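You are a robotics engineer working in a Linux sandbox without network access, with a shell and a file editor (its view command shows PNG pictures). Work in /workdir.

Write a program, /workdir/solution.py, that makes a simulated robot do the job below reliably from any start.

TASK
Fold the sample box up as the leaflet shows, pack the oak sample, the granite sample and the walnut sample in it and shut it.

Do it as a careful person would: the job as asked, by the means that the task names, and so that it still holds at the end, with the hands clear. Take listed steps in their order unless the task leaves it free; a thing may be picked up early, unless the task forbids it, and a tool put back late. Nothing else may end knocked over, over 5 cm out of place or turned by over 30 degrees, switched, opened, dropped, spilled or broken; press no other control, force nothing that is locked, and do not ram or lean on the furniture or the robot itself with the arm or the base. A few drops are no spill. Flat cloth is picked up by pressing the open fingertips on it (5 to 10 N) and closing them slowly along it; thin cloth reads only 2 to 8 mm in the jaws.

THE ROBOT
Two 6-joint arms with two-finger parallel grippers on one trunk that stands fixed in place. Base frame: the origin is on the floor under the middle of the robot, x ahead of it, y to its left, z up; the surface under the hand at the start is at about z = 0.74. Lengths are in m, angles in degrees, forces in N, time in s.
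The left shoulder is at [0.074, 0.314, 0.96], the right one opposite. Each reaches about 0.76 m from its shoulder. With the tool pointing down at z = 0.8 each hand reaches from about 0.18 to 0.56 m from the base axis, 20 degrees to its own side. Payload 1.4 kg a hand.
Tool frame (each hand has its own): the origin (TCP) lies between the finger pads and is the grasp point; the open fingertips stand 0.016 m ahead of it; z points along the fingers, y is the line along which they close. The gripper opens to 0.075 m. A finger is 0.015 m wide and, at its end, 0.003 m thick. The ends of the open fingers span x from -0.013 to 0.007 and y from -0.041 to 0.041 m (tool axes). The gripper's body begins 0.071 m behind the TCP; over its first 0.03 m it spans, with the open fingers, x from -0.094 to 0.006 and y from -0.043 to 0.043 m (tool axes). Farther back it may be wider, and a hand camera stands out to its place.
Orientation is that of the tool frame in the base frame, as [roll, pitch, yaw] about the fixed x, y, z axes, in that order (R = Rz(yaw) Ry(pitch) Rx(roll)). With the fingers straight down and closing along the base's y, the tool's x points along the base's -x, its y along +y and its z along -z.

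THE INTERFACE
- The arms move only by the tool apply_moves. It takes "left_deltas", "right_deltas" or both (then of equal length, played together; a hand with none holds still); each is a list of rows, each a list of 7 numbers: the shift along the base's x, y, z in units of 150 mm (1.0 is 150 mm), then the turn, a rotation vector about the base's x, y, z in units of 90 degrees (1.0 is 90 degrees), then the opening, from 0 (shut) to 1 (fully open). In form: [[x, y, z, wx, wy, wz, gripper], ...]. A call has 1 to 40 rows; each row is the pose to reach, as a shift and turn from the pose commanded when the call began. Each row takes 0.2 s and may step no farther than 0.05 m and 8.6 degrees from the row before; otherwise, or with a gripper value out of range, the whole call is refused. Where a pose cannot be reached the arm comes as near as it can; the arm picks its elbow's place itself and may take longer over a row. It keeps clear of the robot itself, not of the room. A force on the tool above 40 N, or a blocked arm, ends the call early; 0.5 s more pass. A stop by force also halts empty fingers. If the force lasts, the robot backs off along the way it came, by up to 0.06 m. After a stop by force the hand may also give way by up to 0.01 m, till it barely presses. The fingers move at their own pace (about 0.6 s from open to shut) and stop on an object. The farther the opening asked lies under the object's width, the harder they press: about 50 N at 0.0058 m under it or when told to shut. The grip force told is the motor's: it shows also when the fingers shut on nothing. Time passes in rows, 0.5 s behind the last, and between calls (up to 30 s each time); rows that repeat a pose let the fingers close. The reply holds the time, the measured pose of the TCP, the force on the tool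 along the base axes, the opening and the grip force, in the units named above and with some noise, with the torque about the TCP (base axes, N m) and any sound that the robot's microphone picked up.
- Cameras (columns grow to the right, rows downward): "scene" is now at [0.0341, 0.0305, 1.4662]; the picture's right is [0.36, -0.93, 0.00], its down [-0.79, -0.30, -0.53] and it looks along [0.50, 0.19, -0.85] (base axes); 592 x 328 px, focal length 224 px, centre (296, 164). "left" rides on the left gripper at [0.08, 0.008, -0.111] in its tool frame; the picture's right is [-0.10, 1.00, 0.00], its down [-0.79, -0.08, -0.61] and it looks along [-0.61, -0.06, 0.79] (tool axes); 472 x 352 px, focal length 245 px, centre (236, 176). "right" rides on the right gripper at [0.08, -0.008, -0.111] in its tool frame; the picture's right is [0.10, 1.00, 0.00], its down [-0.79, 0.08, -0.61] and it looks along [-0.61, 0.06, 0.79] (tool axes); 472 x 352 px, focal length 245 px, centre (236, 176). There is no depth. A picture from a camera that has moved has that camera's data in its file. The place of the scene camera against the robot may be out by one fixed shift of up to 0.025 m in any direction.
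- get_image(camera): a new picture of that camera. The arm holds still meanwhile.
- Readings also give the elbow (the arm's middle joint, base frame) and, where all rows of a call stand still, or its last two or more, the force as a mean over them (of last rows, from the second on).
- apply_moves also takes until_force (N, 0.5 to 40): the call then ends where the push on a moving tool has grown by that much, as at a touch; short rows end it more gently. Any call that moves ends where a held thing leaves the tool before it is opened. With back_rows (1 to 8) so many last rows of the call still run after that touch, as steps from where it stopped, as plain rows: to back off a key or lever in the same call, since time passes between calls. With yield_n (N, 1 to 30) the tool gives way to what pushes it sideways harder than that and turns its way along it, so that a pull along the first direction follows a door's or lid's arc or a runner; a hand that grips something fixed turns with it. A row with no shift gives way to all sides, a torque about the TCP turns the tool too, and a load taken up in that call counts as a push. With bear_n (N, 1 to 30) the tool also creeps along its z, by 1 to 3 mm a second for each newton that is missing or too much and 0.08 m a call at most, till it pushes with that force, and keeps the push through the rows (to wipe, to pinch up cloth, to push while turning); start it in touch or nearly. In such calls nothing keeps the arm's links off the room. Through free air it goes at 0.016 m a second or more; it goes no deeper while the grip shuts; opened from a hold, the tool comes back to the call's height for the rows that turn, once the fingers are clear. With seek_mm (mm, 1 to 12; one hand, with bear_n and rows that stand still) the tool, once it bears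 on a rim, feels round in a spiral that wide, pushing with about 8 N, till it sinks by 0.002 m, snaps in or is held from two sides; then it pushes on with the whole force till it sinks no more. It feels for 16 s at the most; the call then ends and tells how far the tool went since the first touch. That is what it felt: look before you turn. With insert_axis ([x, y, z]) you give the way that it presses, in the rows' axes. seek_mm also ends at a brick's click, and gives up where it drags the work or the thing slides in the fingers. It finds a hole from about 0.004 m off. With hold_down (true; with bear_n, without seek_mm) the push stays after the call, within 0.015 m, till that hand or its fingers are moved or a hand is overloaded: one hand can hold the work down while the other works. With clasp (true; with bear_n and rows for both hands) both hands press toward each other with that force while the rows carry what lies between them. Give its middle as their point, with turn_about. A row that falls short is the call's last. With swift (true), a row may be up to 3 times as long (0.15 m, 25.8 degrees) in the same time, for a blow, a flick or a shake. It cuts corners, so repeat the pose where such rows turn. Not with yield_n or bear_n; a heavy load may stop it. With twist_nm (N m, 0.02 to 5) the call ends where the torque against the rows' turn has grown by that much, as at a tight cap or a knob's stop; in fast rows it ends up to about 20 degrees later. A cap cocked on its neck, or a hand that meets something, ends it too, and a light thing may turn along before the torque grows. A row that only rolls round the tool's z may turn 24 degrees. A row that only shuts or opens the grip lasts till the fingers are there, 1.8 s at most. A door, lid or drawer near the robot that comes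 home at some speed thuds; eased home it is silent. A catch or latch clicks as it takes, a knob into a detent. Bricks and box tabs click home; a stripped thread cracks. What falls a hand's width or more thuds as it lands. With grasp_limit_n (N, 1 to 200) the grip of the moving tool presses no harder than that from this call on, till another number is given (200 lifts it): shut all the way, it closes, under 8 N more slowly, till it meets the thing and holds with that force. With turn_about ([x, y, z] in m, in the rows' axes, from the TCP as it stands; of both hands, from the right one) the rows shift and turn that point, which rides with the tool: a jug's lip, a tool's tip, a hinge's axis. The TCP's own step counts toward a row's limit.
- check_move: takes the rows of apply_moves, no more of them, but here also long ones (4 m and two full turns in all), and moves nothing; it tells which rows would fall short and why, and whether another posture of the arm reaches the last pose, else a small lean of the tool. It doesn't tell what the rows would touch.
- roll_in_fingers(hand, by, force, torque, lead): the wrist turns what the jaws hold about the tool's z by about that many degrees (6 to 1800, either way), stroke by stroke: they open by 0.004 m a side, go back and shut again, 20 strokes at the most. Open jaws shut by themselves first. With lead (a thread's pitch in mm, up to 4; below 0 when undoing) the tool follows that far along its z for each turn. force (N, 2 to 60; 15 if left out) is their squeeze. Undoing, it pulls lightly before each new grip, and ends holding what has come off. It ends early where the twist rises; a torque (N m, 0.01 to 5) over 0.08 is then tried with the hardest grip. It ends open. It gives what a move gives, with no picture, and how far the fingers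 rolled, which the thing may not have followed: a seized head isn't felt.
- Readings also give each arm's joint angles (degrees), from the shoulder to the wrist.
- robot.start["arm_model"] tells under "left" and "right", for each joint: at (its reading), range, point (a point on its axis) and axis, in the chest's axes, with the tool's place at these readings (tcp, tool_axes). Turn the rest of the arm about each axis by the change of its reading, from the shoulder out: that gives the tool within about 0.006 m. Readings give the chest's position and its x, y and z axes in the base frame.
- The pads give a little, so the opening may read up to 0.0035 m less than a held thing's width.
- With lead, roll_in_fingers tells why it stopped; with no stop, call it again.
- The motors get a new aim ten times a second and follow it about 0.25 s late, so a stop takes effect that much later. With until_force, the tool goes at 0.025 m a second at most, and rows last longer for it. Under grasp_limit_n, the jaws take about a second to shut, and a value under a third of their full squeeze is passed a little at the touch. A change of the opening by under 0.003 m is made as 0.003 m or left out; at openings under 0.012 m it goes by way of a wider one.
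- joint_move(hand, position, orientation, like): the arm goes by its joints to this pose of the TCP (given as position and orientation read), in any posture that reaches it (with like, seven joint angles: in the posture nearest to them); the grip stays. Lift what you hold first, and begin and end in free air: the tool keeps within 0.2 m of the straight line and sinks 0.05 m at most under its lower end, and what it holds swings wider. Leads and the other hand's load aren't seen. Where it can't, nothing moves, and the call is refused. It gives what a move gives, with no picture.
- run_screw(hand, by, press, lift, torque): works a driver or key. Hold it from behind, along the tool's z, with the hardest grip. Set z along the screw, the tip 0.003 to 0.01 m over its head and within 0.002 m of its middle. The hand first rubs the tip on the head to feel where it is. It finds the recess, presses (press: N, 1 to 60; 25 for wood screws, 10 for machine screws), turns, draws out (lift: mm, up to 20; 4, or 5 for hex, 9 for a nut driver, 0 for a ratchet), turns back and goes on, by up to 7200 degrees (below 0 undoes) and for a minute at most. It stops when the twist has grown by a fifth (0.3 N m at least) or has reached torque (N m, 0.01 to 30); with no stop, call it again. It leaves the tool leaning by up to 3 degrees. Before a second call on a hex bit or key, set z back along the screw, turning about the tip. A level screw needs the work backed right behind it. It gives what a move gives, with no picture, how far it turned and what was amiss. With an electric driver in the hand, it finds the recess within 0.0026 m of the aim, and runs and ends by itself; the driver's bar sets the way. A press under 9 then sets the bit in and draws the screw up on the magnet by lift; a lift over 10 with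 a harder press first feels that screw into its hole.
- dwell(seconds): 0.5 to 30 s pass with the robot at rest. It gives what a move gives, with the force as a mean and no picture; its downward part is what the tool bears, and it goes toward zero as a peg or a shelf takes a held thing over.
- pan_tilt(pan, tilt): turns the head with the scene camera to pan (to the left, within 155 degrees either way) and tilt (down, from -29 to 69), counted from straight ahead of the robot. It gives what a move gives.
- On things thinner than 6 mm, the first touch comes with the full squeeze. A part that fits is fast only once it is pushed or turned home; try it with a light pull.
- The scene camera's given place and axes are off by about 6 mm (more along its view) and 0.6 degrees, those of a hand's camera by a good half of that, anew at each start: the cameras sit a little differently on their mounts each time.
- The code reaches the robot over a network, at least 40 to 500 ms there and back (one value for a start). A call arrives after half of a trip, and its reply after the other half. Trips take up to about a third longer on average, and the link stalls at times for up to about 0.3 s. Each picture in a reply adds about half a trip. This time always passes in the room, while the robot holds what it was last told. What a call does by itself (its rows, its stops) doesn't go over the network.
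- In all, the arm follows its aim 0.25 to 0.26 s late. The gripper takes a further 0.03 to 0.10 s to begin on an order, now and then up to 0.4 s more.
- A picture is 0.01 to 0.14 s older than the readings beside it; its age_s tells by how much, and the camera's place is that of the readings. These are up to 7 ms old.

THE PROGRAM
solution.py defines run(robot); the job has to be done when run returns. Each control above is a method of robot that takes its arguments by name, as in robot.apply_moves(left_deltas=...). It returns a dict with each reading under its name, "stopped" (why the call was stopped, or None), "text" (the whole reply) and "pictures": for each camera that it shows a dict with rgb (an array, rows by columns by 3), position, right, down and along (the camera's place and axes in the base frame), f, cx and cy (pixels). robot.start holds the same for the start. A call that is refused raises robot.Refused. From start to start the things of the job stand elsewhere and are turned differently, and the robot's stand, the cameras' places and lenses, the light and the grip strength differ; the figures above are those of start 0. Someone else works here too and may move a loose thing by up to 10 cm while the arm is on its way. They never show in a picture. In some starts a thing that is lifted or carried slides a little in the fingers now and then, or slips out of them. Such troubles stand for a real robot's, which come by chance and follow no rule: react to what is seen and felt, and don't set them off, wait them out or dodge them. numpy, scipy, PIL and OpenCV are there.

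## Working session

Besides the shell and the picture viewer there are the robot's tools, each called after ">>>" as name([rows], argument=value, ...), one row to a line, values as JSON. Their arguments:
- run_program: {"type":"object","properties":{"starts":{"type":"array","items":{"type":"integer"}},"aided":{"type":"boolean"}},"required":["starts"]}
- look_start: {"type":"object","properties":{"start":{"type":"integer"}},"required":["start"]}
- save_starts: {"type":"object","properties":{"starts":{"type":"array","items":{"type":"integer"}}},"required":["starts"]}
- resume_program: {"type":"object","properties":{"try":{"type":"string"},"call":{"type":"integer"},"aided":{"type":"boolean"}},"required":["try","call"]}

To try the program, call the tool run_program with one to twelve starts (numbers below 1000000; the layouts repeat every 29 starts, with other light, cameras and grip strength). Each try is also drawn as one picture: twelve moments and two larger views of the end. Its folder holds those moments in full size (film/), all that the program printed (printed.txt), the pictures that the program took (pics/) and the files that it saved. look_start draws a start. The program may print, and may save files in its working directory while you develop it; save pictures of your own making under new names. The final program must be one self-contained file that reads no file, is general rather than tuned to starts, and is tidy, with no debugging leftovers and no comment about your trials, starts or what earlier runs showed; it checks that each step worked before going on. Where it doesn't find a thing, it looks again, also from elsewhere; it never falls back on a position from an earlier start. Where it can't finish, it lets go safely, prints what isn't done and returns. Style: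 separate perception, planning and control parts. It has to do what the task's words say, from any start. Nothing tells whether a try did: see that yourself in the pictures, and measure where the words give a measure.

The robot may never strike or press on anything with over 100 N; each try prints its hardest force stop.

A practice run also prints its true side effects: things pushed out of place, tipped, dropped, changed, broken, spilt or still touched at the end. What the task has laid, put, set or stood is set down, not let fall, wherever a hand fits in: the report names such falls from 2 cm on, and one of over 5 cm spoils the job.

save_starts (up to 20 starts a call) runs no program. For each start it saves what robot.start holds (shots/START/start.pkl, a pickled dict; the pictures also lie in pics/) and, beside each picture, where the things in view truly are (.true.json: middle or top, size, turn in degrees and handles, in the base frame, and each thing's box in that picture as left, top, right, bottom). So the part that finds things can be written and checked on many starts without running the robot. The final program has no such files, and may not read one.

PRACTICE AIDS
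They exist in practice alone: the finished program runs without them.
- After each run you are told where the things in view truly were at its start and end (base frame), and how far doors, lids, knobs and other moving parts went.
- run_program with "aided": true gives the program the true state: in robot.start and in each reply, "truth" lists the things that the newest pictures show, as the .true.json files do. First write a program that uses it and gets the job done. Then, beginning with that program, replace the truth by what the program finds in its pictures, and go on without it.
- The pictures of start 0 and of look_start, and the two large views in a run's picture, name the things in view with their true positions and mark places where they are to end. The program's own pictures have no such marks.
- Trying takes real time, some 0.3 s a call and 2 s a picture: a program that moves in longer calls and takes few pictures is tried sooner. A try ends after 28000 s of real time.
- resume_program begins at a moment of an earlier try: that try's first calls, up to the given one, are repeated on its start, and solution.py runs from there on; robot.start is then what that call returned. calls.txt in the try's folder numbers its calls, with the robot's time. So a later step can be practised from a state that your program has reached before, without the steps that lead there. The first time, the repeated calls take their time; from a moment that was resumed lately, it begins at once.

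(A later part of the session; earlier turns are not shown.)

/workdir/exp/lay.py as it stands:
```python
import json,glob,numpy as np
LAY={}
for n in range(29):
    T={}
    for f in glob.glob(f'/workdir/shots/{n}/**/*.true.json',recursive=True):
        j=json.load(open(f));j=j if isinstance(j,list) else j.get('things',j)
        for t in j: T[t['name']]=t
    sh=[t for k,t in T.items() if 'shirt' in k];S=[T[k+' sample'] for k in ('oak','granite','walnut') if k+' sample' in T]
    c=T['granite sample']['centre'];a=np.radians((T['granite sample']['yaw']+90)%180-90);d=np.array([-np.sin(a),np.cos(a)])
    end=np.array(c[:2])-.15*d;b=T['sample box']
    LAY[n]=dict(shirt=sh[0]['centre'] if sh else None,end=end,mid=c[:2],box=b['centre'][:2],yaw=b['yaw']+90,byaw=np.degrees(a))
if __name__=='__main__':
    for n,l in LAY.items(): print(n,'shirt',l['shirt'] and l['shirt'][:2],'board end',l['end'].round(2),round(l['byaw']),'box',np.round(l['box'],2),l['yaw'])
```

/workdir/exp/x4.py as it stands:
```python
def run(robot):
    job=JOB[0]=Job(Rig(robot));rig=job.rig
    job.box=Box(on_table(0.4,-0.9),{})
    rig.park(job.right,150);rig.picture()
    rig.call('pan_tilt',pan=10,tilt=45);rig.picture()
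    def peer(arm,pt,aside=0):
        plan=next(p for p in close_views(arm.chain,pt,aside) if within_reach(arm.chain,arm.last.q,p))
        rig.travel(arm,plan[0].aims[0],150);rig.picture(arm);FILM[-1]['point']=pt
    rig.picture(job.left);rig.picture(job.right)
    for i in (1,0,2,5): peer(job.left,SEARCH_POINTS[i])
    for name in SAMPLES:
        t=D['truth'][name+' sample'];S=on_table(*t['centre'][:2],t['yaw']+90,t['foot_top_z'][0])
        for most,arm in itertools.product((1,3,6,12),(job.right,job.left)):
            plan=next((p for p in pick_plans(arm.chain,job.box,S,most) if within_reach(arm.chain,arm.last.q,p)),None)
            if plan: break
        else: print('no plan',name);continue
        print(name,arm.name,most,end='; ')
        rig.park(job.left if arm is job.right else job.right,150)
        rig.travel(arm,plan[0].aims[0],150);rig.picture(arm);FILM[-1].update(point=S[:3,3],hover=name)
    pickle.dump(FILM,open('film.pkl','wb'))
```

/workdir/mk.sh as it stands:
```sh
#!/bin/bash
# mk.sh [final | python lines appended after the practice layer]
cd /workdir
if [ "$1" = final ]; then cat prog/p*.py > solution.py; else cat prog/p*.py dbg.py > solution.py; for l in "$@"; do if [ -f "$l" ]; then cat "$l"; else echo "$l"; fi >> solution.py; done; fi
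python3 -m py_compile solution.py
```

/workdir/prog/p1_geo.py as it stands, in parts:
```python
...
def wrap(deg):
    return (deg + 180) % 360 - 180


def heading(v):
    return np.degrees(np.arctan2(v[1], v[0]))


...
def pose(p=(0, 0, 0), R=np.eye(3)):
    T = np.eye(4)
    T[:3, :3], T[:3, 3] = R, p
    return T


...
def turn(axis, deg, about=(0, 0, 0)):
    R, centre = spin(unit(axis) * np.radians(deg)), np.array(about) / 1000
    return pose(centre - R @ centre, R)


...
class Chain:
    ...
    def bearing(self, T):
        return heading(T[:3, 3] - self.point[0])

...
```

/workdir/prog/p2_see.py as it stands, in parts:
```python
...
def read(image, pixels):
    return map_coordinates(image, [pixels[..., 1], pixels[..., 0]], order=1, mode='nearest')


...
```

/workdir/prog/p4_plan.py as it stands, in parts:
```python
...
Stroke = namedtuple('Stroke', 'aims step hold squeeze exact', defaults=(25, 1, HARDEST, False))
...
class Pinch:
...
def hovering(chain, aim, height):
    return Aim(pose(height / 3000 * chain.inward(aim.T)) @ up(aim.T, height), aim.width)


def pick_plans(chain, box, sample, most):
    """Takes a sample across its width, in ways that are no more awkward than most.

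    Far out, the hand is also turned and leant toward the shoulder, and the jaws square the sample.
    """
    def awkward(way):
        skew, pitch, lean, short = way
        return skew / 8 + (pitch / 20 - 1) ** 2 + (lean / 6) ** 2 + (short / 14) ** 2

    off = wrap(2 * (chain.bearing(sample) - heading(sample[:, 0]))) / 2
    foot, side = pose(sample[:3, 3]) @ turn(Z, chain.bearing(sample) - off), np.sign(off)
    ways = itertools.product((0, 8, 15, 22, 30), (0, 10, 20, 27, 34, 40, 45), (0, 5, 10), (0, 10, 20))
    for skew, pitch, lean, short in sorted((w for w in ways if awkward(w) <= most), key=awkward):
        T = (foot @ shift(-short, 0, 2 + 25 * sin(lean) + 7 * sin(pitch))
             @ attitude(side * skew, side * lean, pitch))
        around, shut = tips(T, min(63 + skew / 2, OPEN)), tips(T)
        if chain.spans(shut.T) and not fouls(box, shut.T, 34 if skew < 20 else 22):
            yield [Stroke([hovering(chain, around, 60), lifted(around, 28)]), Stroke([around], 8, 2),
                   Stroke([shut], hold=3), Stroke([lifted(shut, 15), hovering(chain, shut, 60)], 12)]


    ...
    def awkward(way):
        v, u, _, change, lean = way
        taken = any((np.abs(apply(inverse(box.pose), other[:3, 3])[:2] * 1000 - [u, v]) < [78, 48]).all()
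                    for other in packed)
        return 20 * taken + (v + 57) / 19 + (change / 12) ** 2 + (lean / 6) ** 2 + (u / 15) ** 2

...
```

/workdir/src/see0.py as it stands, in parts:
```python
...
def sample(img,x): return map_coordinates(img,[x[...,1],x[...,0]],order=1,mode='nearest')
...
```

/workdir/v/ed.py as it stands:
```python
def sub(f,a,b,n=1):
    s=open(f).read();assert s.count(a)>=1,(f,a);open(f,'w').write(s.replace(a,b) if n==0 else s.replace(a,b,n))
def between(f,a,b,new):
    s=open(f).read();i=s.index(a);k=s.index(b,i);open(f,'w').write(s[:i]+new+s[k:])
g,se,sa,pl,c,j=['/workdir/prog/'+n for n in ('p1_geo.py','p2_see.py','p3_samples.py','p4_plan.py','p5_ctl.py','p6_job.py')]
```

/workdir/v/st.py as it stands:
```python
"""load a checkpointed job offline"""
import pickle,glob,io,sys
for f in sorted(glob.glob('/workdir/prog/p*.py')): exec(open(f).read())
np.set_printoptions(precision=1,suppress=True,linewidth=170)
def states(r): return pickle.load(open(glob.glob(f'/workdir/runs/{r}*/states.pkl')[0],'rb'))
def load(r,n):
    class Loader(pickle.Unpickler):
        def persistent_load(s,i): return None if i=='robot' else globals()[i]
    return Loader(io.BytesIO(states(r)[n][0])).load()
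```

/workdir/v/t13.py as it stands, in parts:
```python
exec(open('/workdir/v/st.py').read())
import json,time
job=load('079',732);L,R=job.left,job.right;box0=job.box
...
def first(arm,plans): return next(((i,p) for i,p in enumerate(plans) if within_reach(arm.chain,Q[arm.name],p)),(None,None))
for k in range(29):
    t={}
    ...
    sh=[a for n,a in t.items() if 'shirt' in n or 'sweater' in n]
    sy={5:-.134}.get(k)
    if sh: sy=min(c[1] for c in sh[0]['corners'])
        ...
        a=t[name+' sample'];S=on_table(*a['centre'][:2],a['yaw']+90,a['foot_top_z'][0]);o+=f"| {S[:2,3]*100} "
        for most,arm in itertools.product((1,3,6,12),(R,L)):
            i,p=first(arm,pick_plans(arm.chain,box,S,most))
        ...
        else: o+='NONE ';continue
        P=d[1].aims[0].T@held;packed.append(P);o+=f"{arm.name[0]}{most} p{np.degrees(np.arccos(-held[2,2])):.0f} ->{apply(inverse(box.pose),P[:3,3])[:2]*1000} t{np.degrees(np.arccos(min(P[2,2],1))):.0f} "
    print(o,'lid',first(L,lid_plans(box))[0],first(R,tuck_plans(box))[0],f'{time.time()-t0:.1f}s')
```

```bash
cd /workdir; sed -i "s/sy={5:-.134}.get(k)/sy={5:-.134}.get(k,-.083)/" v/t13.py; python3 v/t13.py | tail -22; python3 exp/lay.py | awk '{print}' | cut -c1-110
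```

```text
7 y-0.20 | [65.1 14.6] l6 p45 ->[0. 0.] t16 | [65.4  4. ] l12 p45 ->[ 0. 57.] t16 | [65.6 -6.6] r12 p45 ->[  0. -57.] t0  lid 0 0 0.6s
8 y-0.16 | [53.2 27.5] l1 p20 ->[  0. -57.] t9 | [53.8 16.9] l1 p20 ->[0. 0.] t0 | [54.4  6.4] l1 p20 ->[ 0. 57.] t0  lid 0 0 0.1s
9 y-0.20 | [61.2  1.7] l3 p40 ->[-12.   0.] t8 | [57.9 11.7] l1 p27 ->[ 0. 57.] t0 | [54.6 21.8] l1 p20 ->[0. 0.] t8  lid 0 0 0.2s
10 y-0.16 | [59.3 27.9] l1 p20 ->[  0. -57.] t9 | [58.1 17.4] l1 p20 ->[0. 0.] t0 | [56.8  6.9] l1 p27 ->[ 0. 57.] t0  lid 0 0 0.1s
11 y-0.21 | [53.1 -6.4] r1 p20 ->[  0. -57.] t0 | [53.4  4.2] r1 p40 ->[0. 0.] t0 | [53.7 14.8] l1 p20 ->[ 0. 57.] t8  lid 0 0 0.1s
12 y-0.16 | [56.  22.7] l1 p20 ->[  0. -57.] t9 | [55.7 12.1] l1 p20 ->[0. 0.] t0 | [55.4  1.5] r1 p40 ->[ 0. 57.] t0  lid 0 0 0.1s
13 y-0.21 | [55.9 12.8] l1 p20 ->[0. 0.] t8 | [56.9  2.2] l1 p27 ->[ 0. 57.] t0 | [57.9 -8.3] r3 p34 ->[  0. -57.] t0  lid 0 0 0.2s
14 y-0.20 | [58.6 13.4] l3 p20 ->[0. 0.] t8 | [56.8  2.9] r1 p40 ->[  0. -57.] t0 | [55.  -7.5] r1 p20 ->[ 0. 57.] t0  lid 0 0 0.1s
15 y-0.16 | [55.9 18.7] l1 p20 ->[  0. -57.] t9 | [57.4  8.1] l1 p34 ->[0. 0.] t8 | [58.8 -2.4] l3 p40 ->[ 0. 57.] t16  lid 0 0 0.2s
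16 y-0.21 | [56.9 17.6] l1 p20 ->[-0.  0.] t8 | [57.  7.] l1 p27 ->[ 0. 57.] t0 | [57.1 -3.6] r3 p34 ->[  0. -57.] t0  lid 0 0 0.2s
17 y-0.16 | [62.6 28.9] l6 p27 ->[ 12. -57.] t0 | [62.2 18.3] l6 p34 ->[0. 0.] t8 | [61.9  7.7] l6 p40 ->[-12.  57.] t8  lid 0 0 0.3s
18 y-0.16 | [57.2 26.4] l1 p20 ->[  0. -57.] t9 | [58.3 15.9] l1 p27 ->[0. 0.] t0 | [59.3  5.3] l3 p34 ->[ 0. 57.] t8  lid 0 0 0.1s
19 y-0.20 | [56.3 13.9] l1 p20 ->[0. 0.] t8 | [55.7  3.3] l1 p27 ->[ 0. 57.] t0 | [55.1 -7.3] r1 p20 ->[  0. -57.] t0  lid 0 0 0.2s
20 y-0.20 | [57.2 22. ] l1 p20 ->[0. 0.] t8 | [57.  11.4] l1 p34 ->[ 0. 57.] t8 | [56.8  0.8] r3 p40 ->[  0. -57.] t0  lid 0 0 0.2s
21 y-0.21 | [53.  19.4] l1 p20 ->[-0.  0.] t8 | [53.2  8.8] l1 p20 ->[ 0. 57.] t8 | [53.4 -1.8] r1 p27 ->[  0. -57.] t0  lid 0 0 0.1s
22 y-0.16 | [59.7 28. ] l1 p20 ->[  0. -57.] t9 | [57.6 17.6] l1 p20 ->[0. 0.] t0 | [55.5  7.2] l1 p20 ->[ 0. 57.] t0  lid 0 0 0.1s
23 y-0.20 | [54.1 18.1] l1 p20 ->[0. 0.] t8 | [53.9  7.5] l1 p20 ->[ 0. 57.] t0 | [53.8 -3.1] r1 p27 ->[  0. -57.] t0  lid 0 0 0.1s
24 y-0.20 | [57.8 23. ] l1 p20 ->[0. 0.] t8 | [58.  12.4] l1 p20 ->[ 0. 57.] t0 | [58.1  1.8] r3 p40 ->[  0. -57.] t0  lid 0 0 0.2s
25 y-0.20 | [56.4 18.4] l1 p20 ->[0. 0.] t8 | [56.1  7.8] l1 p34 ->[ 0. 57.] t8 | [55.7 -2.7] r1 p34 ->[  0. -57.] t0  lid 0 0 0.2s
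26 y-0.16 | [57.1 18.7] l1 p20 ->[  0. -57.] t9 | [58.9  8.2] l1 p27 ->[0. 0.] t0 | [60.6 -2.3] r6 p40 ->[ 0. 57.] t0  lid 0 0 0.2s
27 y-0.16 | [58.9 22.9] l1 p20 ->[  0. -57.] t9 | [59.  12.3] l1 p27 ->[0. 0.] t0 | [59.1  1.7] l3 p40 ->[-12.  57.] t8  lid 0 0 0.2s
28 y-0.20 | [52.6 24.8] l1 p20 ->[0. 0.] t8 | [52.8 14.2] l1 p20 ->[ 0. 57.] t0 | [52.9  3.6] r1 p34 ->[  0. -57.] t0  lid 0 0 0.2s
0 shirt [0.387, 0.223] board end [0.57 0.13] -5 box [ 0.41 -0.08] -7.0
1 shirt [0.437, 0.073] board end [ 0.68 -0.12] 0 box [ 0.47 -0.3 ] -12.0
2 shirt [0.437, 0.073] board end [ 0.67 -0.12] 2 box [ 0.45 -0.3 ] -36.0
3 shirt [0.337, 0.173] board end [ 0.54 -0.03] -2 box [ 0.44 -0.26] -20.0
4 shirt [0.387, 0.173] board end [ 0.59 -0.02] 2 box [ 0.46 -0.2 ] 10.0
5 shirt None board end [ 0.53 -0.17] -1 box [ 0.34 -0.36] 10.0
6 shirt [0.387, 0.173] board end [0.57 0.02] 0 box [ 0.4  -0.19] -25.0
7 shirt None board end [ 0.66 -0.11] 1 box [ 0.42 -0.23] -24.0
8 shirt [0.337, 0.173] board end [0.55 0.02] 3 box [ 0.41 -0.18] -18.0
9 shirt None board end [ 0.63 -0.03] 18 box [ 0.32 -0.21] -7.0
10 shirt [0.337, 0.223] board end [0.56 0.03] -7 box [ 0.4  -0.21] -25.0
11 shirt [0.337, 0.073] board end [ 0.53 -0.11] -2 box [ 0.44 -0.33] 9.0
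12 shirt [0.337, 0.173] board end [ 0.55 -0.03] -2 box [ 0.45 -0.27] -19.0
13 shirt [0.337, 0.073] board end [ 0.58 -0.13] 6 box [ 0.4  -0.34] 9.0
14 shirt None board end [ 0.54 -0.12] -10 box [ 0.37 -0.26] -22.0
15 shirt [0.337, 0.123] board end [ 0.59 -0.07] 8 box [ 0.41 -0.22] -8.0
16 shirt [0.387, 0.073] board end [ 0.57 -0.08] 0 box [ 0.46 -0.27] -19.0
17 shirt [0.437, 0.223] board end [0.62 0.03] -2 box [ 0.45 -0.13] -30.0
18 shirt [0.387, 0.173] board end [0.6  0.01] 6 box [ 0.49 -0.2 ] -35.0
19 shirt None board end [ 0.55 -0.12] -3 box [ 0.31 -0.26] -17.0
20 shirt None board end [ 0.57 -0.04] -1 box [ 0.42 -0.23] -19.0
21 shirt [0.337, 0.073] board end [ 0.53 -0.06] 1 box [ 0.44 -0.37] -23.0
22 shirt [0.337, 0.223] board end [0.54 0.03] -12 box [ 0.4 -0.2] -37.0
23 shirt None board end [ 0.54 -0.07] -1 box [ 0.45 -0.28] 1.0
24 shirt None board end [ 0.58 -0.03] 1 box [ 0.38 -0.15] -29.0
25 shirt None board end [ 0.56 -0.07] -2 box [ 0.43 -0.27] 6.0
26 shirt [0.337, 0.123] board end [ 0.62 -0.07] 10 box [ 0.4  -0.27] -2.0
27 shirt [0.337, 0.173] board end [ 0.59 -0.03] 0 box [ 0.41 -0.26] -11.0
28 shirt None board end [ 0.53 -0.01] 1 box [ 0.45 -0.28] 2.0
```

```bash
cd /workdir; ls -d runs/05[89]* runs/06[0-4]*; for r in runs/060* runs/061*; do echo $r; cut -c1-200 $r/printed.txt | head -50; done
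```

```text
runs/058_start2
runs/059_start2
runs/060_start2
runs/061_start2
runs/062_start2
runs/063_start2
runs/064_start2
runs/060_start2
10 0
[313] took: box [0.353, -0.413, 0.743] 82.0 t1 IW=86 WT=93 FW=89 RS=91 LS=92 RBE=88 LBE=88 RLW=92 LLW=92 | r tip [ -6 -99  14] err [ 3  2 -2] [ 0 -1  0] F [2 3 1] w2
[315] tipped: box [0.366, -0.335, 0.821] 91.0 t93 BW=90 RBE=90 LBE=90 L=3 LF=103 | r tip [ 108 -119   91] err [-2 -1  3] [1 1 0] F [-5  6  4] w2
[318] back: box [0.358, -0.415, 0.758] 84.0 t12 BW=41 RBE=88 LBE=88 L=-0 | r tip [  -3 -105   32] err [ 0  0 -2] [0 0 1] F [2 5 0] w2
[320] there: box [0.343, -0.209, 0.743] 90.0 t1  | r tip [213 -99  14] err [ 1  2 -2] [0 0 0] F [ 0 -1  4] w2
[324] end: box [0.343, -0.208, 0.741] 90.0 t0 
runs/061_start2
left (22, 40, 5, 0)
[330] down: box [0.343, -0.208, 0.741] 90.0 t0 IW=86 WT=93 FW=89 LS=92 RBE=88 RLW=92 LF=103 | l tip [ 340 -317   19] err [-2  1  1] [0 0 0] F [ 0 -1  2] w75
[332] shut: box [0.343, -0.208, 0.741] 90.0 t0  | l tip [ 340 -317   18] err [-2  1  0] [0 0 0] F [1 5 2] w50
[334] up: box [0.343, -0.208, 0.741] 90.0 t0  | l tip [ 349 -291   71] err [ 0  3 -7] [1 0 0] F [-1  3 -1] w50
[0.632, 0.139, 0.811] -156.0 1 111.0
left (180, 25, 0, 0)
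[339] over: box [0.342, -0.208, 0.741] 91.0 t0 RS=91 BW=40 LBE=88 LLW=92 | l tip [ 0 58 75] err [ 0  1 -1] [0 0 0] F [ 6  3 -1] w50
[342] set: box [0.342, -0.208, 0.741] 91.0 t0  | l tip [ 4 58  8] err [ 4  1 -4] [0 0 0] F [-2 -1  4] w50
[-0.004  0.06   0.012] -179.0 0
[347] oak: box [0.338, -0.207, 0.741] 92.0 t0 LFE=90
left (30, 45, 5, 0)
[353] down: box [0.338, -0.207, 0.741] 92.0 t0  | l tip [ 224 -332   19] err [-1  0  1] [0 0 0] F [0 0 3] w75
[355] shut: box [0.338, -0.207, 0.741] 92.0 t0  | l tip [ 223 -335   19] err [-2 -2  1] [-1  0  0] F [1 2 2] w52
[357] up: box [0.338, -0.207, 0.741] 92.0 t0  | l tip [ 242 -298   57] err [  6  11 -20] [ 3 -1  0] F [-4 -8 -3] w50
[0.629, 0.039, 0.793] -149.0 2 119.0
left (180, 25, 0, 0)
[362] over: box [0.338, -0.207, 0.741] 92.0 t0 RFE=90 | l tip [-1 -1 70] err [-1 -1 -7] [0 0 0] F [-6 -4 -1] w50
[365] set: box [0.338, -0.207, 0.741] 92.0 t0  | l tip [ 2  0 12] err [ 2  0 -1] [0 0 0] F [-1  0  5] w50
[-0.01   0.006  0.012] -178.0 0
[370] granite: box [0.338, -0.207, 0.741] 92.0 t0 
right (30, 45, 10, 0)
[376] down: box [0.338, -0.207, 0.741] 92.0 t0  | r tip [ 122 -335   24] err [ 3 -1  3] [0 0 0] F [0 0 3] w75
[378] shut: box [0.338, -0.207, 0.741] 92.0 t0  | r tip [ 122 -339   26] err [ 3 -5  5] [-1 -1  0] F [0 0 2] w51
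[380] up: box [0.338, -0.207, 0.741] 92.0 t0  | r tip [ 110 -310   72] err [-1  0 -9] [1 0 0] F [ 2 -8 -2] w51
[0.643, -0.078, 0.805] 154.0 2 -109.0
right (0, 35, 0, 12)
[385] over: box [0.338, -0.207, 0.741] 92.0 t0  | r tip [ 12 -55  75] err [ 0  2 -4] [1 0 0] F [ 0 -2 -1] w51
[388] set: box [0.338, -0.207, 0.741] 92.0 t0  | r tip [ 14 -58  16] err [ 2 -1  2] [0 0 0] F [-1  0  6] w50
[ 0.017 -0.051  0.012] -177.0 0
[393] walnut: box [0.341, -0.206, 0.741] 92.0 t0 RS=90
```

```bash
cd /workdir; python3 - <<'EOF'
exec(open('/workdir/v/ed.py').read())
sub(pl,"ways = itertools.product((0, 8, 15, 22, 30), (0, 10, 20, 27, 34, 40, 45), (0, 5, 10), (0, 10, 20))","ways = itertools.product((0, 8, 15, 22, 30, 35), (0, 10, 20, 27, 34, 40, 45, 49), (0, 5, 10, 14),\n                             (0, 10, 20, 27))")
sub(pl,"return skew / 8 + (pitch / 20 - 1) ** 2 + (lean / 6) ** 2 + (short / 14) ** 2","return (skew / 16) ** 2 + (pitch / 20 - 1) ** 2 + (lean / 6) ** 2 + (short / 16) ** 2")
sub(pl,"            yield [Stroke([hovering(chain, around, 60)","            DBG.append((skew,pitch,lean,short))\n            yield [Stroke([hovering(chain, around, 60)")
sub('/workdir/v/t13.py',"(1,3,6,12)","(1,3,6,10,20)")
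sub('/workdir/v/t13.py',"{most} p","{most} {DBG[-1]} p")
sub('/workdir/v/t13.py',"import json,time","import json,time;DBG=[]")
sub('/workdir/v/t13.py',"in range(29)","in (1,2,7,17,26,9,4)")
EOF
python3 v/t13.py; sed -i '/DBG.append/d' prog/p4_plan.py
```

```text
1 y-0.21 | [67.9 13.1] l10 (35, 45, 5, 0) p45 ->[0. 0.] t16 | [68.   2.5] l20 (35, 45, 14, 0) p45 ->[ 0. 57.] t16 | [68.  -8.1] r10 (30, 45, 10, 0) p45 ->[  0. -57.] t0  lid 0 0 1.2s
2 y-0.21 | [65.7 13.5] l6 (22, 45, 5, 0) p45 ->[0. 0.] t16 | [66.1  2.9] l10 (35, 45, 5, 0) p45 ->[ 0. 57.] t16 | [66.5 -7.7] r10 (30, 45, 5, 10) p45 ->[  0. -57.] t0  lid 0 0 0.8s
7 y-0.20 | [65.1 14.6] l6 (22, 45, 5, 0) p45 ->[0. 0.] t16 | [65.4  4. ] l6 (30, 45, 5, 0) p45 ->[ 0. 57.] t16 | [65.6 -6.6] r6 (30, 45, 5, 0) p45 ->[  0. -57.] t0  lid 0 0 0.6s
17 y-0.16 | [62.6 28.9] l3 (22, 27, 5, 0) p27 ->[ 12. -57.] t0 | [62.2 18.3] l3 (15, 34, 5, 0) p34 ->[0. 0.] t8 | [61.9  7.7] l3 (15, 40, 5, 0) p40 ->[-12.  57.] t8  lid 0 0 0.2s
26 y-0.16 | [57.1 18.7] l1 (0, 20, 0, 0) p20 ->[  0. -57.] t9 | [58.9  8.2] l1 (8, 34, 0, 0) p34 ->[0. 0.] t8 | [60.6 -2.3] l3 (8, 40, 5, 10) p40 ->[ 0. 57.] t16  lid 0 0 0.2s
9 y-0.20 | [61.2  1.7] l3 (8, 40, 0, 0) p40 ->[-12.   0.] t8 | [57.9 11.7] l1 (0, 27, 0, 0) p27 ->[ 0. 57.] t0 | [54.6 21.8] l1 (0, 20, 0, 0) p20 ->[0. 0.] t8  lid 0 0 0.3s
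4 y-0.16 | [58. 24.] l1 (0, 20, 0, 0) p20 ->[  0. -57.] t9 | [58.3 13.4] l1 (8, 27, 0, 0) p27 ->[0. 0.] t0 | [58.7  2.8] r3 (15, 40, 5, 0) p40 ->[ 0. 57.] t0  lid 0 0 0.2s
```

```bash
cd /workdir; python3 - <<'EOF'
exec(open('/workdir/v/ed.py').read())
between(pl,"    def awkward(way):\n        skew, pitch","        T = (foot","""    def awkward(way):
        (skew, short), pitch, lean = way
        return (skew / 16) ** 2 + (short / 16) ** 2 + (pitch / 20 - 1) ** 2 + (lean / 6) ** 2

    off = wrap(2 * (chain.bearing(sample) - heading(sample[:, 0]))) / 2
    foot, side = pose(sample[:3, 3]) @ turn(Z, chain.bearing(sample) - off), np.sign(off)
    skews = [*itertools.product((0, 8, 15), (0, 10, 20)), (22, 5), (22, 15), (30, 8), (35, 10)]
    ways = itertools.product(skews, (0, 10, 20, 27, 34, 40, 45, 48), (0, 5, 10, 14))
    for (skew, short), pitch, lean in sorted((w for w in ways if awkward(w) <= most), key=awkward):
""")
sub(pl,"            yield [Stroke([hovering(chain, around, 60)","            DBG.append((skew,pitch,lean,short))\n            yield [Stroke([hovering(chain, around, 60)")
EOF
python3 v/t13.py; sed -i '/DBG.append/d' prog/p4_plan.py; sed -i 's/(1,3,6,12)/(1,3,6,10,20)/' exp/x4.py; ./mk.sh exp/x4.py
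```

```text
1 y-0.21 | [67.9 13.1] l10 (35, 45, 5, 10) p45 ->[0. 0.] t16 | [68.   2.5] l20 (35, 45, 14, 10) p45 ->[ 0. 57.] t16 | [68.  -8.1] r10 (30, 45, 10, 8) p45 ->[  0. -57.] t0  lid 0 0 0.9s
2 y-0.21 | [65.7 13.5] l6 (22, 45, 5, 5) p45 ->[0. 0.] t16 | [66.1  2.9] l10 (22, 45, 10, 15) p45 ->[ 0. 57.] t16 | [66.5 -7.7] r10 (22, 45, 10, 15) p45 ->[  0. -57.] t0  lid 0 0 0.7s
7 y-0.20 | [65.1 14.6] l6 (22, 45, 5, 5) p45 ->[0. 0.] t16 | [65.4  4. ] l10 (30, 45, 5, 8) p45 ->[ 0. 57.] t16 | [65.6 -6.6] r10 (30, 45, 5, 8) p45 ->[  0. -57.] t0  lid 0 0 0.7s
17 y-0.16 | [62.6 28.9] l6 (8, 20, 10, 0) p20 ->[  0. -57.] t9 | [62.2 18.3] l3 (15, 34, 5, 0) p34 ->[0. 0.] t8 | [61.9  7.7] l3 (15, 40, 5, 0) p40 ->[-12.  57.] t8  lid 0 0 0.3s
26 y-0.16 | [57.1 18.7] l1 (0, 20, 0, 0) p20 ->[  0. -57.] t9 | [58.9  8.2] l1 (8, 34, 0, 0) p34 ->[0. 0.] t8 | [60.6 -2.3] l3 (8, 40, 5, 10) p40 ->[ 0. 57.] t16  lid 0 0 0.2s
9 y-0.20 | [61.2  1.7] l3 (8, 40, 0, 0) p40 ->[-12.   0.] t8 | [57.9 11.7] l1 (0, 27, 0, 0) p27 ->[ 0. 57.] t0 | [54.6 21.8] l1 (0, 20, 0, 0) p20 ->[0. 0.] t8  lid 0 0 0.2s
4 y-0.16 | [58. 24.] l1 (0, 20, 0, 0) p20 ->[  0. -57.] t9 | [58.3 13.4] l1 (8, 27, 0, 0) p27 ->[0. 0.] t0 | [58.7  2.8] r3 (15, 40, 5, 0) p40 ->[ 0. 57.] t0  lid 0 0 0.1s
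```

>>> run_program(starts=[1,31,9,40,46,51,63,72,84,87], aided=true)

```text
start 1: the program crashed; ended at 11 s after 10 calls; force stops 0; side effects: none; picture: runs/080_start1/film.png
truly, at the start (base frame, m): sample box middle [0.466, -0.3, 0.741], turned -102.0 degrees; oak sample middle [0.679, 0.131, 0.758], turned -180.0 degrees; sample box inside top [0.468, -0.301, 0.743], turned -102.0 degrees; granite sample middle [0.68, 0.025, 0.758], turned -180.0 degrees; walnut sample middle [0.68, -0.081, 0.758], turned -180.0 degrees; orange work t-shirt middle [0.437, 0.073, 0.751], its own corners (two of the hem, then the upper outer ends) [[0.392, 0.23, 0.749], [0.484, 0.23, 0.75], [0.537, 0.128, 0.75], [0.336, 0.128, 0.75]], the middle of its top edge [0.437, 0.256, 0.742], 28% lying open; sample box inner wall middle [0.313, -0.267, 0.741], turned to -0.0 degrees (shut 90.0, open 0.0); sample box wall top middle [0.34, -0.273, 0.741], turned to -0.0 degrees (shut 90.0, open 0.0); sample box front wall middle [0.367, -0.279, 0.741], turned to -0.0 degrees (shut 90.0, open 0.0); sample box left front ear middle [0.392, -0.155, 0.741], turned to -0.0 degrees (shut 90.0, open 0.0); sample box right front ear middle [0.339, -0.402, 0.741], turned to -0.0 degrees (shut 90.0, open 0.0); sample box left side middle [0.493, -0.177, 0.741], turned to 0.0 degrees (shut 90.0, open 0.0); sample box right side middle [0.44, -0.424, 0.741], turned to 0.0 degrees (shut 90.0, open 0.0); sample box back wall middle [0.565, -0.321, 0.741], turned to -0.0 degrees (shut 90.0, open 0.0); sample box left back ear middle [0.591, -0.198, 0.741], turned to 0.0 degrees (shut 90.0, open 0.0); sample box right back ear middle [0.538, -0.444, 0.741], turned to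 0.0 degrees (shut 90.0, open 0.0)
truly, at the end (base frame, m): sample box middle [0.466, -0.3, 0.741], turned -102.0 degrees; oak sample middle [0.679, 0.131, 0.758], turned -180.0 degrees; sample box inside top [0.468, -0.301, 0.743], turned -102.0 degrees; granite sample middle [0.68, 0.025, 0.758], turned -180.0 degrees; walnut sample middle [0.68, -0.081, 0.758], turned -180.0 degrees; orange work t-shirt middle [0.437, 0.073, 0.751], its own corners (two of the hem, then the upper outer ends) [[0.392, 0.23, 0.749], [0.484, 0.23, 0.75], [0.537, 0.128, 0.75], [0.336, 0.128, 0.75]], the middle of its top edge [0.437, 0.256, 0.742], 28% lying open; sample board middle [0.68, 0.025, 0.744], turned -180.0 degrees; sample box right front ear middle [0.339, -0.402, 0.741], turned to -0.0 degrees (shut 90.0, open 0.0); sample box right side middle [0.44, -0.424, 0.741], turned to 0.0 degrees (shut 90.0, open 0.0); sample box inner wall middle [0.313, -0.267, 0.741], turned to -0.0 degrees (shut 90.0, open 0.0); sample box wall top middle [0.34, -0.273, 0.741], turned to -0.0 degrees (shut 90.0, open 0.0); sample box front wall middle [0.367, -0.279, 0.741], turned to -0.0 degrees (shut 90.0, open 0.0); sample box leaflet middle [0.804, 0.41, 0.875], turned -90.0 degrees; sample box left side middle [0.493, -0.177, 0.741], turned to 0.0 degrees (shut 90.0, open 0.0); sample box right back ear middle [0.538, -0.444, 0.741], turned to 0.0 degrees (shut 90.0, open 0.0); sample box left front ear middle [0.392, -0.155, 0.741], turned to -0.0 degrees (shut 90.0, open 0.0)
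truly, parts that move: sample box inner wall turns from 90 (shut) to 0 (open) degrees: -0 at the start, -0 to -0 on the way, -0 at the end; sample box wall top turns from 90 (shut) to 0 (open) degrees: -0 at the start, -0 to -0 on the way, -0 at the end; sample box front wall turns from 90 (shut) to 0 (open) degrees: -0 at the start, -0 to -0 on the way, -0 at the end; sample box left front ear turns from 90 (shut) to 0 (open) degrees: -0 at the start, -0 to -0 on the way, -0 at the end; sample box right front ear turns from 90 (shut) to 0 (open) degrees: -0 at the start, -0 to -0 on the way, -0 at the end; sample box left side turns from 90 (shut) to 0 (open) degrees: 0 at the start, 0 to 0 on the way, 0 at the end; sample box right side turns from 90 (shut) to 0 (open) degrees: 0 at the start, 0 to 0 on the way, 0 at the end; sample box back wall turns from 90 (shut) to 0 (open) degrees: -0 at the start, -0 to -0 on the way, -0 at the end
Traceback (most recent call last):
  File "solution.py", line 2020, in run
    for i in (1,0,2,5): peer(job.left,SEARCH_POINTS[i])
                        ~~~~^^^^^^^^^^^^^^^^^^^^^^^^^^^
  File "solution.py", line 2017, in peer
    plan=next(p for p in close_views(arm.chain,pt,aside) if within_reach(arm.chain,arm.last.q,p))
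StopIteration

start 31: the program crashed; ended at 12 s after 10 calls; force stops 0; side effects: none; picture: runs/080_start31/film.png
truly, at the start (base frame, m): sample box middle [0.454, -0.297, 0.741], turned -126.0 degrees; oak sample middle [0.657, 0.135, 0.758], turned -178.0 degrees; sample box inside top [0.456, -0.298, 0.743], turned -126.0 degrees; granite sample middle [0.661, 0.029, 0.758], turned -178.0 degrees; walnut sample middle [0.665, -0.077, 0.758], turned -178.0 degrees; sample box front wall middle [0.373, -0.236, 0.741], turned to -0.0 degrees (shut 90.0, open 0.0); sample box wall top middle [0.35, -0.22, 0.741], turned to -0.0 degrees (shut 90.0, open 0.0); sample box inner wall middle [0.328, -0.204, 0.741], turned to -0.0 degrees (shut 90.0, open 0.0); sample box right front ear middle [0.297, -0.337, 0.741], turned to -0.0 degrees (shut 90.0, open 0.0); sample box left front ear middle [0.447, -0.134, 0.741], turned to -0.0 degrees (shut 90.0, open 0.0); sample box right side middle [0.379, -0.398, 0.741], turned to 0.0 degrees (shut 90.0, open 0.0); sample box left side middle [0.529, -0.195, 0.741], turned to 0.0 degrees (shut 90.0, open 0.0); sample box back wall middle [0.536, -0.357, 0.741], turned to -0.0 degrees (shut 90.0, open 0.0); sample box right back ear middle [0.461, -0.458, 0.741], turned to 0.0 degrees (shut 90.0, open 0.0); sample box left back ear middle [0.61, -0.255, 0.741], turned to 0.0 degrees (shut 90.0, open 0.0); sample box lid middle [0.613, -0.414, 0.741], turned to 0.0 degrees (shut 90.0, open 0.0)
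truly, at the end (base frame, m): sample box middle [0.454, -0.297, 0.741], turned -126.0 degrees; oak sample middle [0.657, 0.135, 0.758], turned -178.0 degrees; sample box inside top [0.456, -0.298, 0.743], turned -126.0 degrees; granite sample middle [0.661, 0.029, 0.758], turned -178.0 degrees; walnut sample middle [0.665, -0.077, 0.758], turned -178.0 degrees; orange work t-shirt middle [0.437, 0.073, 0.751], its own corners (two of the hem, then the upper outer ends) [[0.392, 0.23, 0.749], [0.484, 0.23, 0.75], [0.537, 0.128, 0.75], [0.336, 0.128, 0.75]], the middle of its top edge [0.437, 0.256, 0.742], 28% lying open; sample board middle [0.661, 0.029, 0.744], turned -178.0 degrees; sample box right side middle [0.379, -0.398, 0.741], turned to 0.0 degrees (shut 90.0, open 0.0); sample box right front ear middle [0.297, -0.337, 0.741], turned to -0.0 degrees (shut 90.0, open 0.0); sample box right back ear middle [0.461, -0.458, 0.741], turned to 0.0 degrees (shut 90.0, open 0.0); sample box left front ear middle [0.447, -0.134, 0.741], turned to -0.0 degrees (shut 90.0, open 0.0); sample box leaflet middle [0.804, 0.41, 0.875], turned -90.0 degrees; sample box front wall middle [0.373, -0.236, 0.741], turned to -0.0 degrees (shut 90.0, open 0.0); sample box wall top middle [0.35, -0.22, 0.741], turned to -0.0 degrees (shut 90.0, open 0.0); sample box inner wall middle [0.328, -0.204, 0.741], turned to -0.0 degrees (shut 90.0, open 0.0); sample box right lid wing middle [0.547, -0.509, 0.741], turned to 0.0 degrees (shut 90.0, open 0.0)
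truly, parts that move: sample box front wall turns from 90 (shut) to 0 (open) degrees: -0 at the start, -0 to -0 on the way, -0 at the end; sample box wall top turns from 90 (shut) to 0 (open) degrees: -0 at the start, -0 to -0 on the way, -0 at the end; sample box inner wall turns from 90 (shut) to 0 (open) degrees: -0 at the start, -0 to -0 on the way, -0 at the end; sample box right front ear turns from 90 (shut) to 0 (open) degrees: -0 at the start, -0 to -0 on the way, -0 at the end; sample box left front ear turns from 90 (shut) to 0 (open) degrees: -0 at the start, -0 to -0 on the way, -0 at the end; sample box right side turns from 90 (shut) to 0 (open) degrees: 0 at the start, 0 to 0 on the way, 0 at the end; sample box left side turns from 90 (shut) to 0 (open) degrees: 0 at the start, 0 to 0 on the way, 0 at the end; sample box back wall turns from 90 (shut) to 0 (open) degrees: -0 at the start, -0 to -0 on the way, -0 at the end
Traceback (most recent call last):
  File "solution.py", line 2020, in run
    for i in (1,0,2,5): peer(job.left,SEARCH_POINTS[i])
                        ~~~~^^^^^^^^^^^^^^^^^^^^^^^^^^^
  File "solution.py", line 2017, in peer
    plan=next(p for p in close_views(arm.chain,pt,aside) if within_reach(arm.chain,arm.last.q,p))
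StopIteration

start 9: the program crashed; ended at 15 s after 10 calls; force stops 0; side effects: none; picture: runs/080_start9/film.png
truly, at the start (base frame, m): sample box middle [0.32, -0.207, 0.741], turned -97.0 degrees; oak sample middle [0.612, 0.017, 0.758], turned 18.0 degrees; sample box inside top [0.321, -0.207, 0.743], turned -97.0 degrees; granite sample middle [0.579, 0.117, 0.758], turned 18.0 degrees; walnut sample middle [0.546, 0.218, 0.758], turned 18.0 degrees; sample box left side middle [0.335, -0.082, 0.741], turned to 0.0 degrees (shut 90.0, open 0.0); sample box front wall middle [0.219, -0.195, 0.741], turned to -0.0 degrees (shut 90.0, open 0.0); sample box left front ear middle [0.233, -0.07, 0.741], turned to -0.0 degrees (shut 90.0, open 0.0); sample box wall top middle [0.191, -0.191, 0.741], turned to -0.0 degrees (shut 90.0, open 0.0); sample box back wall middle [0.42, -0.219, 0.741], turned to -0.0 degrees (shut 90.0, open 0.0); sample box left back ear middle [0.435, -0.094, 0.741], turned to 0.0 degrees (shut 90.0, open 0.0); sample box inner wall middle [0.164, -0.188, 0.741], turned to -0.0 degrees (shut 90.0, open 0.0); sample box right side middle [0.305, -0.332, 0.741], turned to 0.0 degrees (shut 90.0, open 0.0); sample box right front ear middle [0.203, -0.32, 0.741], turned to -0.0 degrees (shut 90.0, open 0.0); sample box right back ear middle [0.405, -0.344, 0.741], turned to 0.0 degrees (shut 90.0, open 0.0); sample box lid middle [0.515, -0.231, 0.741], turned to 0.0 degrees (shut 90.0, open 0.0)
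truly, at the end (base frame, m): sample box middle [0.32, -0.207, 0.741], turned -97.0 degrees; oak sample middle [0.612, 0.017, 0.758], turned 18.0 degrees; sample box inside top [0.321, -0.207, 0.743], turned -97.0 degrees; granite sample middle [0.579, 0.117, 0.758], turned 18.0 degrees; walnut sample middle [0.546, 0.218, 0.758], turned 18.0 degrees; sample board middle [0.579, 0.117, 0.744], turned 18.0 degrees; orange work t-shirt middle [0.337, 0.173, 0.751], its own corners (two of the hem, then the upper outer ends) [[0.292, 0.33, 0.749], [0.384, 0.33, 0.75], [0.437, 0.228, 0.75], [0.236, 0.228, 0.75]], the middle of its top edge [0.337, 0.356, 0.742], 28% lying open; sample box right side middle [0.305, -0.332, 0.741], turned to 0.0 degrees (shut 90.0, open 0.0); sample box right front ear middle [0.203, -0.32, 0.741], turned to -0.0 degrees (shut 90.0, open 0.0); sample box left lid wing middle [0.532, -0.116, 0.741], turned to 0.0 degrees (shut 90.0, open 0.0); sample box left back ear middle [0.435, -0.094, 0.741], turned to 0.0 degrees (shut 90.0, open 0.0); sample box right back ear middle [0.405, -0.344, 0.741], turned to 0.0 degrees (shut 90.0, open 0.0); sample box left side middle [0.335, -0.082, 0.741], turned to 0.0 degrees (shut 90.0, open 0.0); sample box right lid wing middle [0.505, -0.346, 0.741], turned to 0.0 degrees (shut 90.0, open 0.0); sample box front wall middle [0.219, -0.195, 0.741], turned to -0.0 degrees (shut 90.0, open 0.0); sample box leaflet middle [0.704, 0.51, 0.875], turned -90.0 degrees
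truly, parts that move: sample box left side turns from 90 (shut) to 0 (open) degrees: 0 at the start, 0 to 0 on the way, 0 at the end; sample box front wall turns from 90 (shut) to 0 (open) degrees: -0 at the start, -0 to -0 on the way, -0 at the end; sample box left front ear turns from 90 (shut) to 0 (open) degrees: -0 at the start, -0 to -0 on the way, -0 at the end; sample box wall top turns from 90 (shut) to 0 (open) degrees: -0 at the start, -0 to -0 on the way, -0 at the end; sample box back wall turns from 90 (shut) to 0 (open) degrees: -0 at the start, -0 to -0 on the way, -0 at the end; sample box left back ear turns from 90 (shut) to 0 (open) degrees: 0 at the start, 0 to 0 on the way, 0 at the end; sample box inner wall turns from 90 (shut) to 0 (open) degrees: -0 at the start, -0 to -0 on the way, -0 at the end; sample box right side turns from 90 (shut) to 0 (open) degrees: 0 at the start, 0 to 0 on the way, 0 at the end
Traceback (most recent call last):
  File "solution.py", line 2020, in run
    for i in (1,0,2,5): peer(job.left,SEARCH_POINTS[i])
                        ~~~~^^^^^^^^^^^^^^^^^^^^^^^^^^^
  File "solution.py", line 2017, in peer
    plan=next(p for p in close_views(arm.chain,pt,aside) if within_reach(arm.chain,arm.last.q,p))
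StopIteration

start 40: the program crashed; ended at 12 s after 10 calls; force stops 0; side effects: none; picture: runs/080_start40/film.png
truly, at the start (base frame, m): sample box middle [0.44, -0.333, 0.741], turned -81.0 degrees; oak sample middle [0.531, -0.064, 0.758], turned -2.0 degrees; sample box inside top [0.441, -0.332, 0.743], turned -81.0 degrees; granite sample middle [0.534, 0.042, 0.758], turned -2.0 degrees; walnut sample middle [0.537, 0.148, 0.758], turned -2.0 degrees; sample box left front ear middle [0.32, -0.224, 0.741], turned to -0.0 degrees (shut 90.0, open 0.0); sample box wall top middle [0.312, -0.352, 0.741], turned to -0.0 degrees (shut 90.0, open 0.0); sample box inner wall middle [0.285, -0.356, 0.741], turned to -0.0 degrees (shut 90.0, open 0.0); sample box front wall middle [0.34, -0.348, 0.741], turned to -0.0 degrees (shut 90.0, open 0.0); sample box left side middle [0.421, -0.208, 0.741], turned to 0.0 degrees (shut 90.0, open 0.0); sample box right front ear middle [0.357, -0.473, 0.741], turned to -0.0 degrees (shut 90.0, open 0.0); sample box left back ear middle [0.52, -0.193, 0.741], turned to 0.0 degrees (shut 90.0, open 0.0); sample box right side middle [0.459, -0.457, 0.741], turned to 0.0 degrees (shut 90.0, open 0.0); sample box back wall middle [0.54, -0.317, 0.741], turned to -0.0 degrees (shut 90.0, open 0.0); orange work t-shirt middle [0.337, 0.073, 0.751], its own corners (two of the hem, then the upper outer ends) [[0.291, 0.23, 0.749], [0.383, 0.23, 0.75], [0.437, 0.128, 0.75], [0.236, 0.128, 0.75]], the middle of its top edge [0.337, 0.256, 0.742], 28% lying open; sample box left lid wing middle [0.62, -0.188, 0.741], turned to 0.0 degrees (shut 90.0, open 0.0)
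truly, at the end (base frame, m): sample box middle [0.44, -0.333, 0.741], turned -81.0 degrees; oak sample middle [0.531, -0.064, 0.758], turned -2.0 degrees; sample box inside top [0.441, -0.332, 0.743], turned -81.0 degrees; granite sample middle [0.534, 0.042, 0.758], turned -2.0 degrees; walnut sample middle [0.537, 0.148, 0.758], turned -2.0 degrees; sample board middle [0.534, 0.042, 0.744], turned -2.0 degrees; orange work t-shirt middle [0.337, 0.073, 0.751], its own corners (two of the hem, then the upper outer ends) [[0.291, 0.23, 0.749], [0.383, 0.23, 0.75], [0.437, 0.128, 0.75], [0.236, 0.128, 0.75]], the middle of its top edge [0.337, 0.256, 0.742], 28% lying open; sample box right front ear middle [0.357, -0.473, 0.741], turned to -0.0 degrees (shut 90.0, open 0.0); sample box inner wall middle [0.285, -0.356, 0.741], turned to -0.0 degrees (shut 90.0, open 0.0); sample box wall top middle [0.312, -0.352, 0.741], turned to -0.0 degrees (shut 90.0, open 0.0); sample box front wall middle [0.34, -0.348, 0.741], turned to -0.0 degrees (shut 90.0, open 0.0); sample box leaflet middle [0.704, 0.41, 0.875], turned -90.0 degrees; sample box right side middle [0.459, -0.457, 0.741], turned to 0.0 degrees (shut 90.0, open 0.0); sample box left front ear middle [0.32, -0.224, 0.741], turned to -0.0 degrees (shut 90.0, open 0.0); sample box left back ear middle [0.52, -0.193, 0.741], turned to 0.0 degrees (shut 90.0, open 0.0); sample box left lid wing middle [0.62, -0.188, 0.741], turned to 0.0 degrees (shut 90.0, open 0.0)
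truly, parts that move: sample box left front ear turns from 90 (shut) to 0 (open) degrees: -0 at the start, -0 to -0 on the way, -0 at the end; sample box wall top turns from 90 (shut) to 0 (open) degrees: -0 at the start, -0 to -0 on the way, -0 at the end; sample box inner wall turns from 90 (shut) to 0 (open) degrees: -0 at the start, -0 to -0 on the way, -0 at the end; sample box front wall turns from 90 (shut) to 0 (open) degrees: -0 at the start, -0 to -0 on the way, -0 at the end; sample box left side turns from 90 (shut) to 0 (open) degrees: 0 at the start, 0 to 0 on the way, 0 at the end; sample box right front ear turns from 90 (shut) to 0 (open) degrees: -0 at the start, -0 to -0 on the way, -0 at the end; sample box left back ear turns from 90 (shut) to 0 (open) degrees: 0 at the start, 0 to 0 on the way, 0 at the end; sample box right side turns from 90 (shut) to 0 (open) degrees: 0 at the start, 0 to 0 on the way, 0 at the end
Traceback (most recent call last):
  File "solution.py", line 2020, in run
    for i in (1,0,2,5): peer(job.left,SEARCH_POINTS[i])
                        ~~~~^^^^^^^^^^^^^^^^^^^^^^^^^^^
  File "solution.py", line 2017, in peer
    plan=next(p for p in close_views(arm.chain,pt,aside) if within_reach(arm.chain,arm.last.q,p))
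StopIteration

start 46: the program crashed; ended at 13 s after 10 calls; force stops 0; side effects: none; picture: runs/080_start46/film.png
truly, at the start (base frame, m): sample box middle [0.45, -0.129, 0.741], turned -120.0 degrees; oak sample middle [0.626, 0.289, 0.758], turned 178.0 degrees; sample box inside top [0.452, -0.13, 0.743], turned -120.0 degrees; granite sample middle [0.622, 0.183, 0.758], turned 178.0 degrees; walnut sample middle [0.619, 0.077, 0.758], turned 178.0 degrees; sample box wall top middle [0.339, -0.064, 0.741], turned to -0.0 degrees (shut 90.0, open 0.0); sample box front wall middle [0.363, -0.078, 0.741], turned to -0.0 degrees (shut 90.0, open 0.0); sample box inner wall middle [0.315, -0.05, 0.741], turned to -0.0 degrees (shut 90.0, open 0.0); sample box right front ear middle [0.298, -0.186, 0.741], turned to -0.0 degrees (shut 90.0, open 0.0); sample box right side middle [0.387, -0.238, 0.741], turned to 0.0 degrees (shut 90.0, open 0.0); sample box left front ear middle [0.426, 0.031, 0.741], turned to -0.0 degrees (shut 90.0, open 0.0); sample box left side middle [0.514, -0.02, 0.741], turned to 0.0 degrees (shut 90.0, open 0.0); sample box back wall middle [0.538, -0.18, 0.741], turned to -0.0 degrees (shut 90.0, open 0.0); sample box right back ear middle [0.474, -0.289, 0.741], turned to 0.0 degrees (shut 90.0, open 0.0); sample box left back ear middle [0.601, -0.071, 0.741], turned to 0.0 degrees (shut 90.0, open 0.0); orange work t-shirt middle [0.437, 0.223, 0.751], its own corners (two of the hem, then the upper outer ends) [[0.391, 0.38, 0.749], [0.483, 0.38, 0.75], [0.537, 0.278, 0.75], [0.336, 0.278, 0.75]], the middle of its top edge [0.437, 0.406, 0.742], 28% lying open
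truly, at the end (base frame, m): sample box middle [0.45, -0.129, 0.741], turned -120.0 degrees; oak sample middle [0.626, 0.289, 0.758], turned 178.0 degrees; sample box inside top [0.452, -0.13, 0.743], turned -120.0 degrees; granite sample middle [0.622, 0.183, 0.758], turned 178.0 degrees; walnut sample middle [0.619, 0.077, 0.758], turned 178.0 degrees; sample board middle [0.622, 0.183, 0.744], turned 178.0 degrees; orange work t-shirt middle [0.437, 0.223, 0.751], its own corners (two of the hem, then the upper outer ends) [[0.391, 0.38, 0.749], [0.483, 0.38, 0.75], [0.537, 0.278, 0.75], [0.336, 0.278, 0.75]], the middle of its top edge [0.437, 0.406, 0.742], 28% lying open; sample box left front ear middle [0.426, 0.031, 0.741], turned to -0.0 degrees (shut 90.0, open 0.0); sample box left side middle [0.514, -0.02, 0.741], turned to 0.0 degrees (shut 90.0, open 0.0); sample box left back ear middle [0.601, -0.071, 0.741], turned to 0.0 degrees (shut 90.0, open 0.0); sample box front wall middle [0.363, -0.078, 0.741], turned to -0.0 degrees (shut 90.0, open 0.0); sample box wall top middle [0.339, -0.064, 0.741], turned to -0.0 degrees (shut 90.0, open 0.0); sample box left lid wing middle [0.682, -0.131, 0.741], turned to 0.0 degrees (shut 90.0, open 0.0); sample box inner wall middle [0.315, -0.05, 0.741], turned to -0.0 degrees (shut 90.0, open 0.0); sample box right side middle [0.387, -0.238, 0.741], turned to 0.0 degrees (shut 90.0, open 0.0); sample box right back ear middle [0.474, -0.289, 0.741], turned to 0.0 degrees (shut 90.0, open 0.0)
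truly, parts that move: sample box wall top turns from 90 (shut) to 0 (open) degrees: -0 at the start, -0 to -0 on the way, -0 at the end; sample box front wall turns from 90 (shut) to 0 (open) degrees: -0 at the start, -0 to -0 on the way, -0 at the end; sample box inner wall turns from 90 (shut) to 0 (open) degrees: -0 at the start, -0 to -0 on the way, -0 at the end; sample box right front ear turns from 90 (shut) to 0 (open) degrees: -0 at the start, -0 to -0 on the way, -0 at the end; sample box right side turns from 90 (shut) to 0 (open) degrees: 0 at the start, 0 to 0 on the way, 0 at the end; sample box left front ear turns from 90 (shut) to 0 (open) degrees: -0 at the start, -0 to -0 on the way, -0 at the end; sample box left side turns from 90 (shut) to 0 (open) degrees: 0 at the start, 0 to 0 on the way, 0 at the end; sample box back wall turns from 90 (shut) to 0 (open) degrees: -0 at the start, -0 to -0 on the way, -0 at the end
Traceback (most recent call last):
  File "solution.py", line 2020, in run
    for i in (1,0,2,5): peer(job.left,SEARCH_POINTS[i])
                        ~~~~^^^^^^^^^^^^^^^^^^^^^^^^^^^
  File "solution.py", line 2017, in peer
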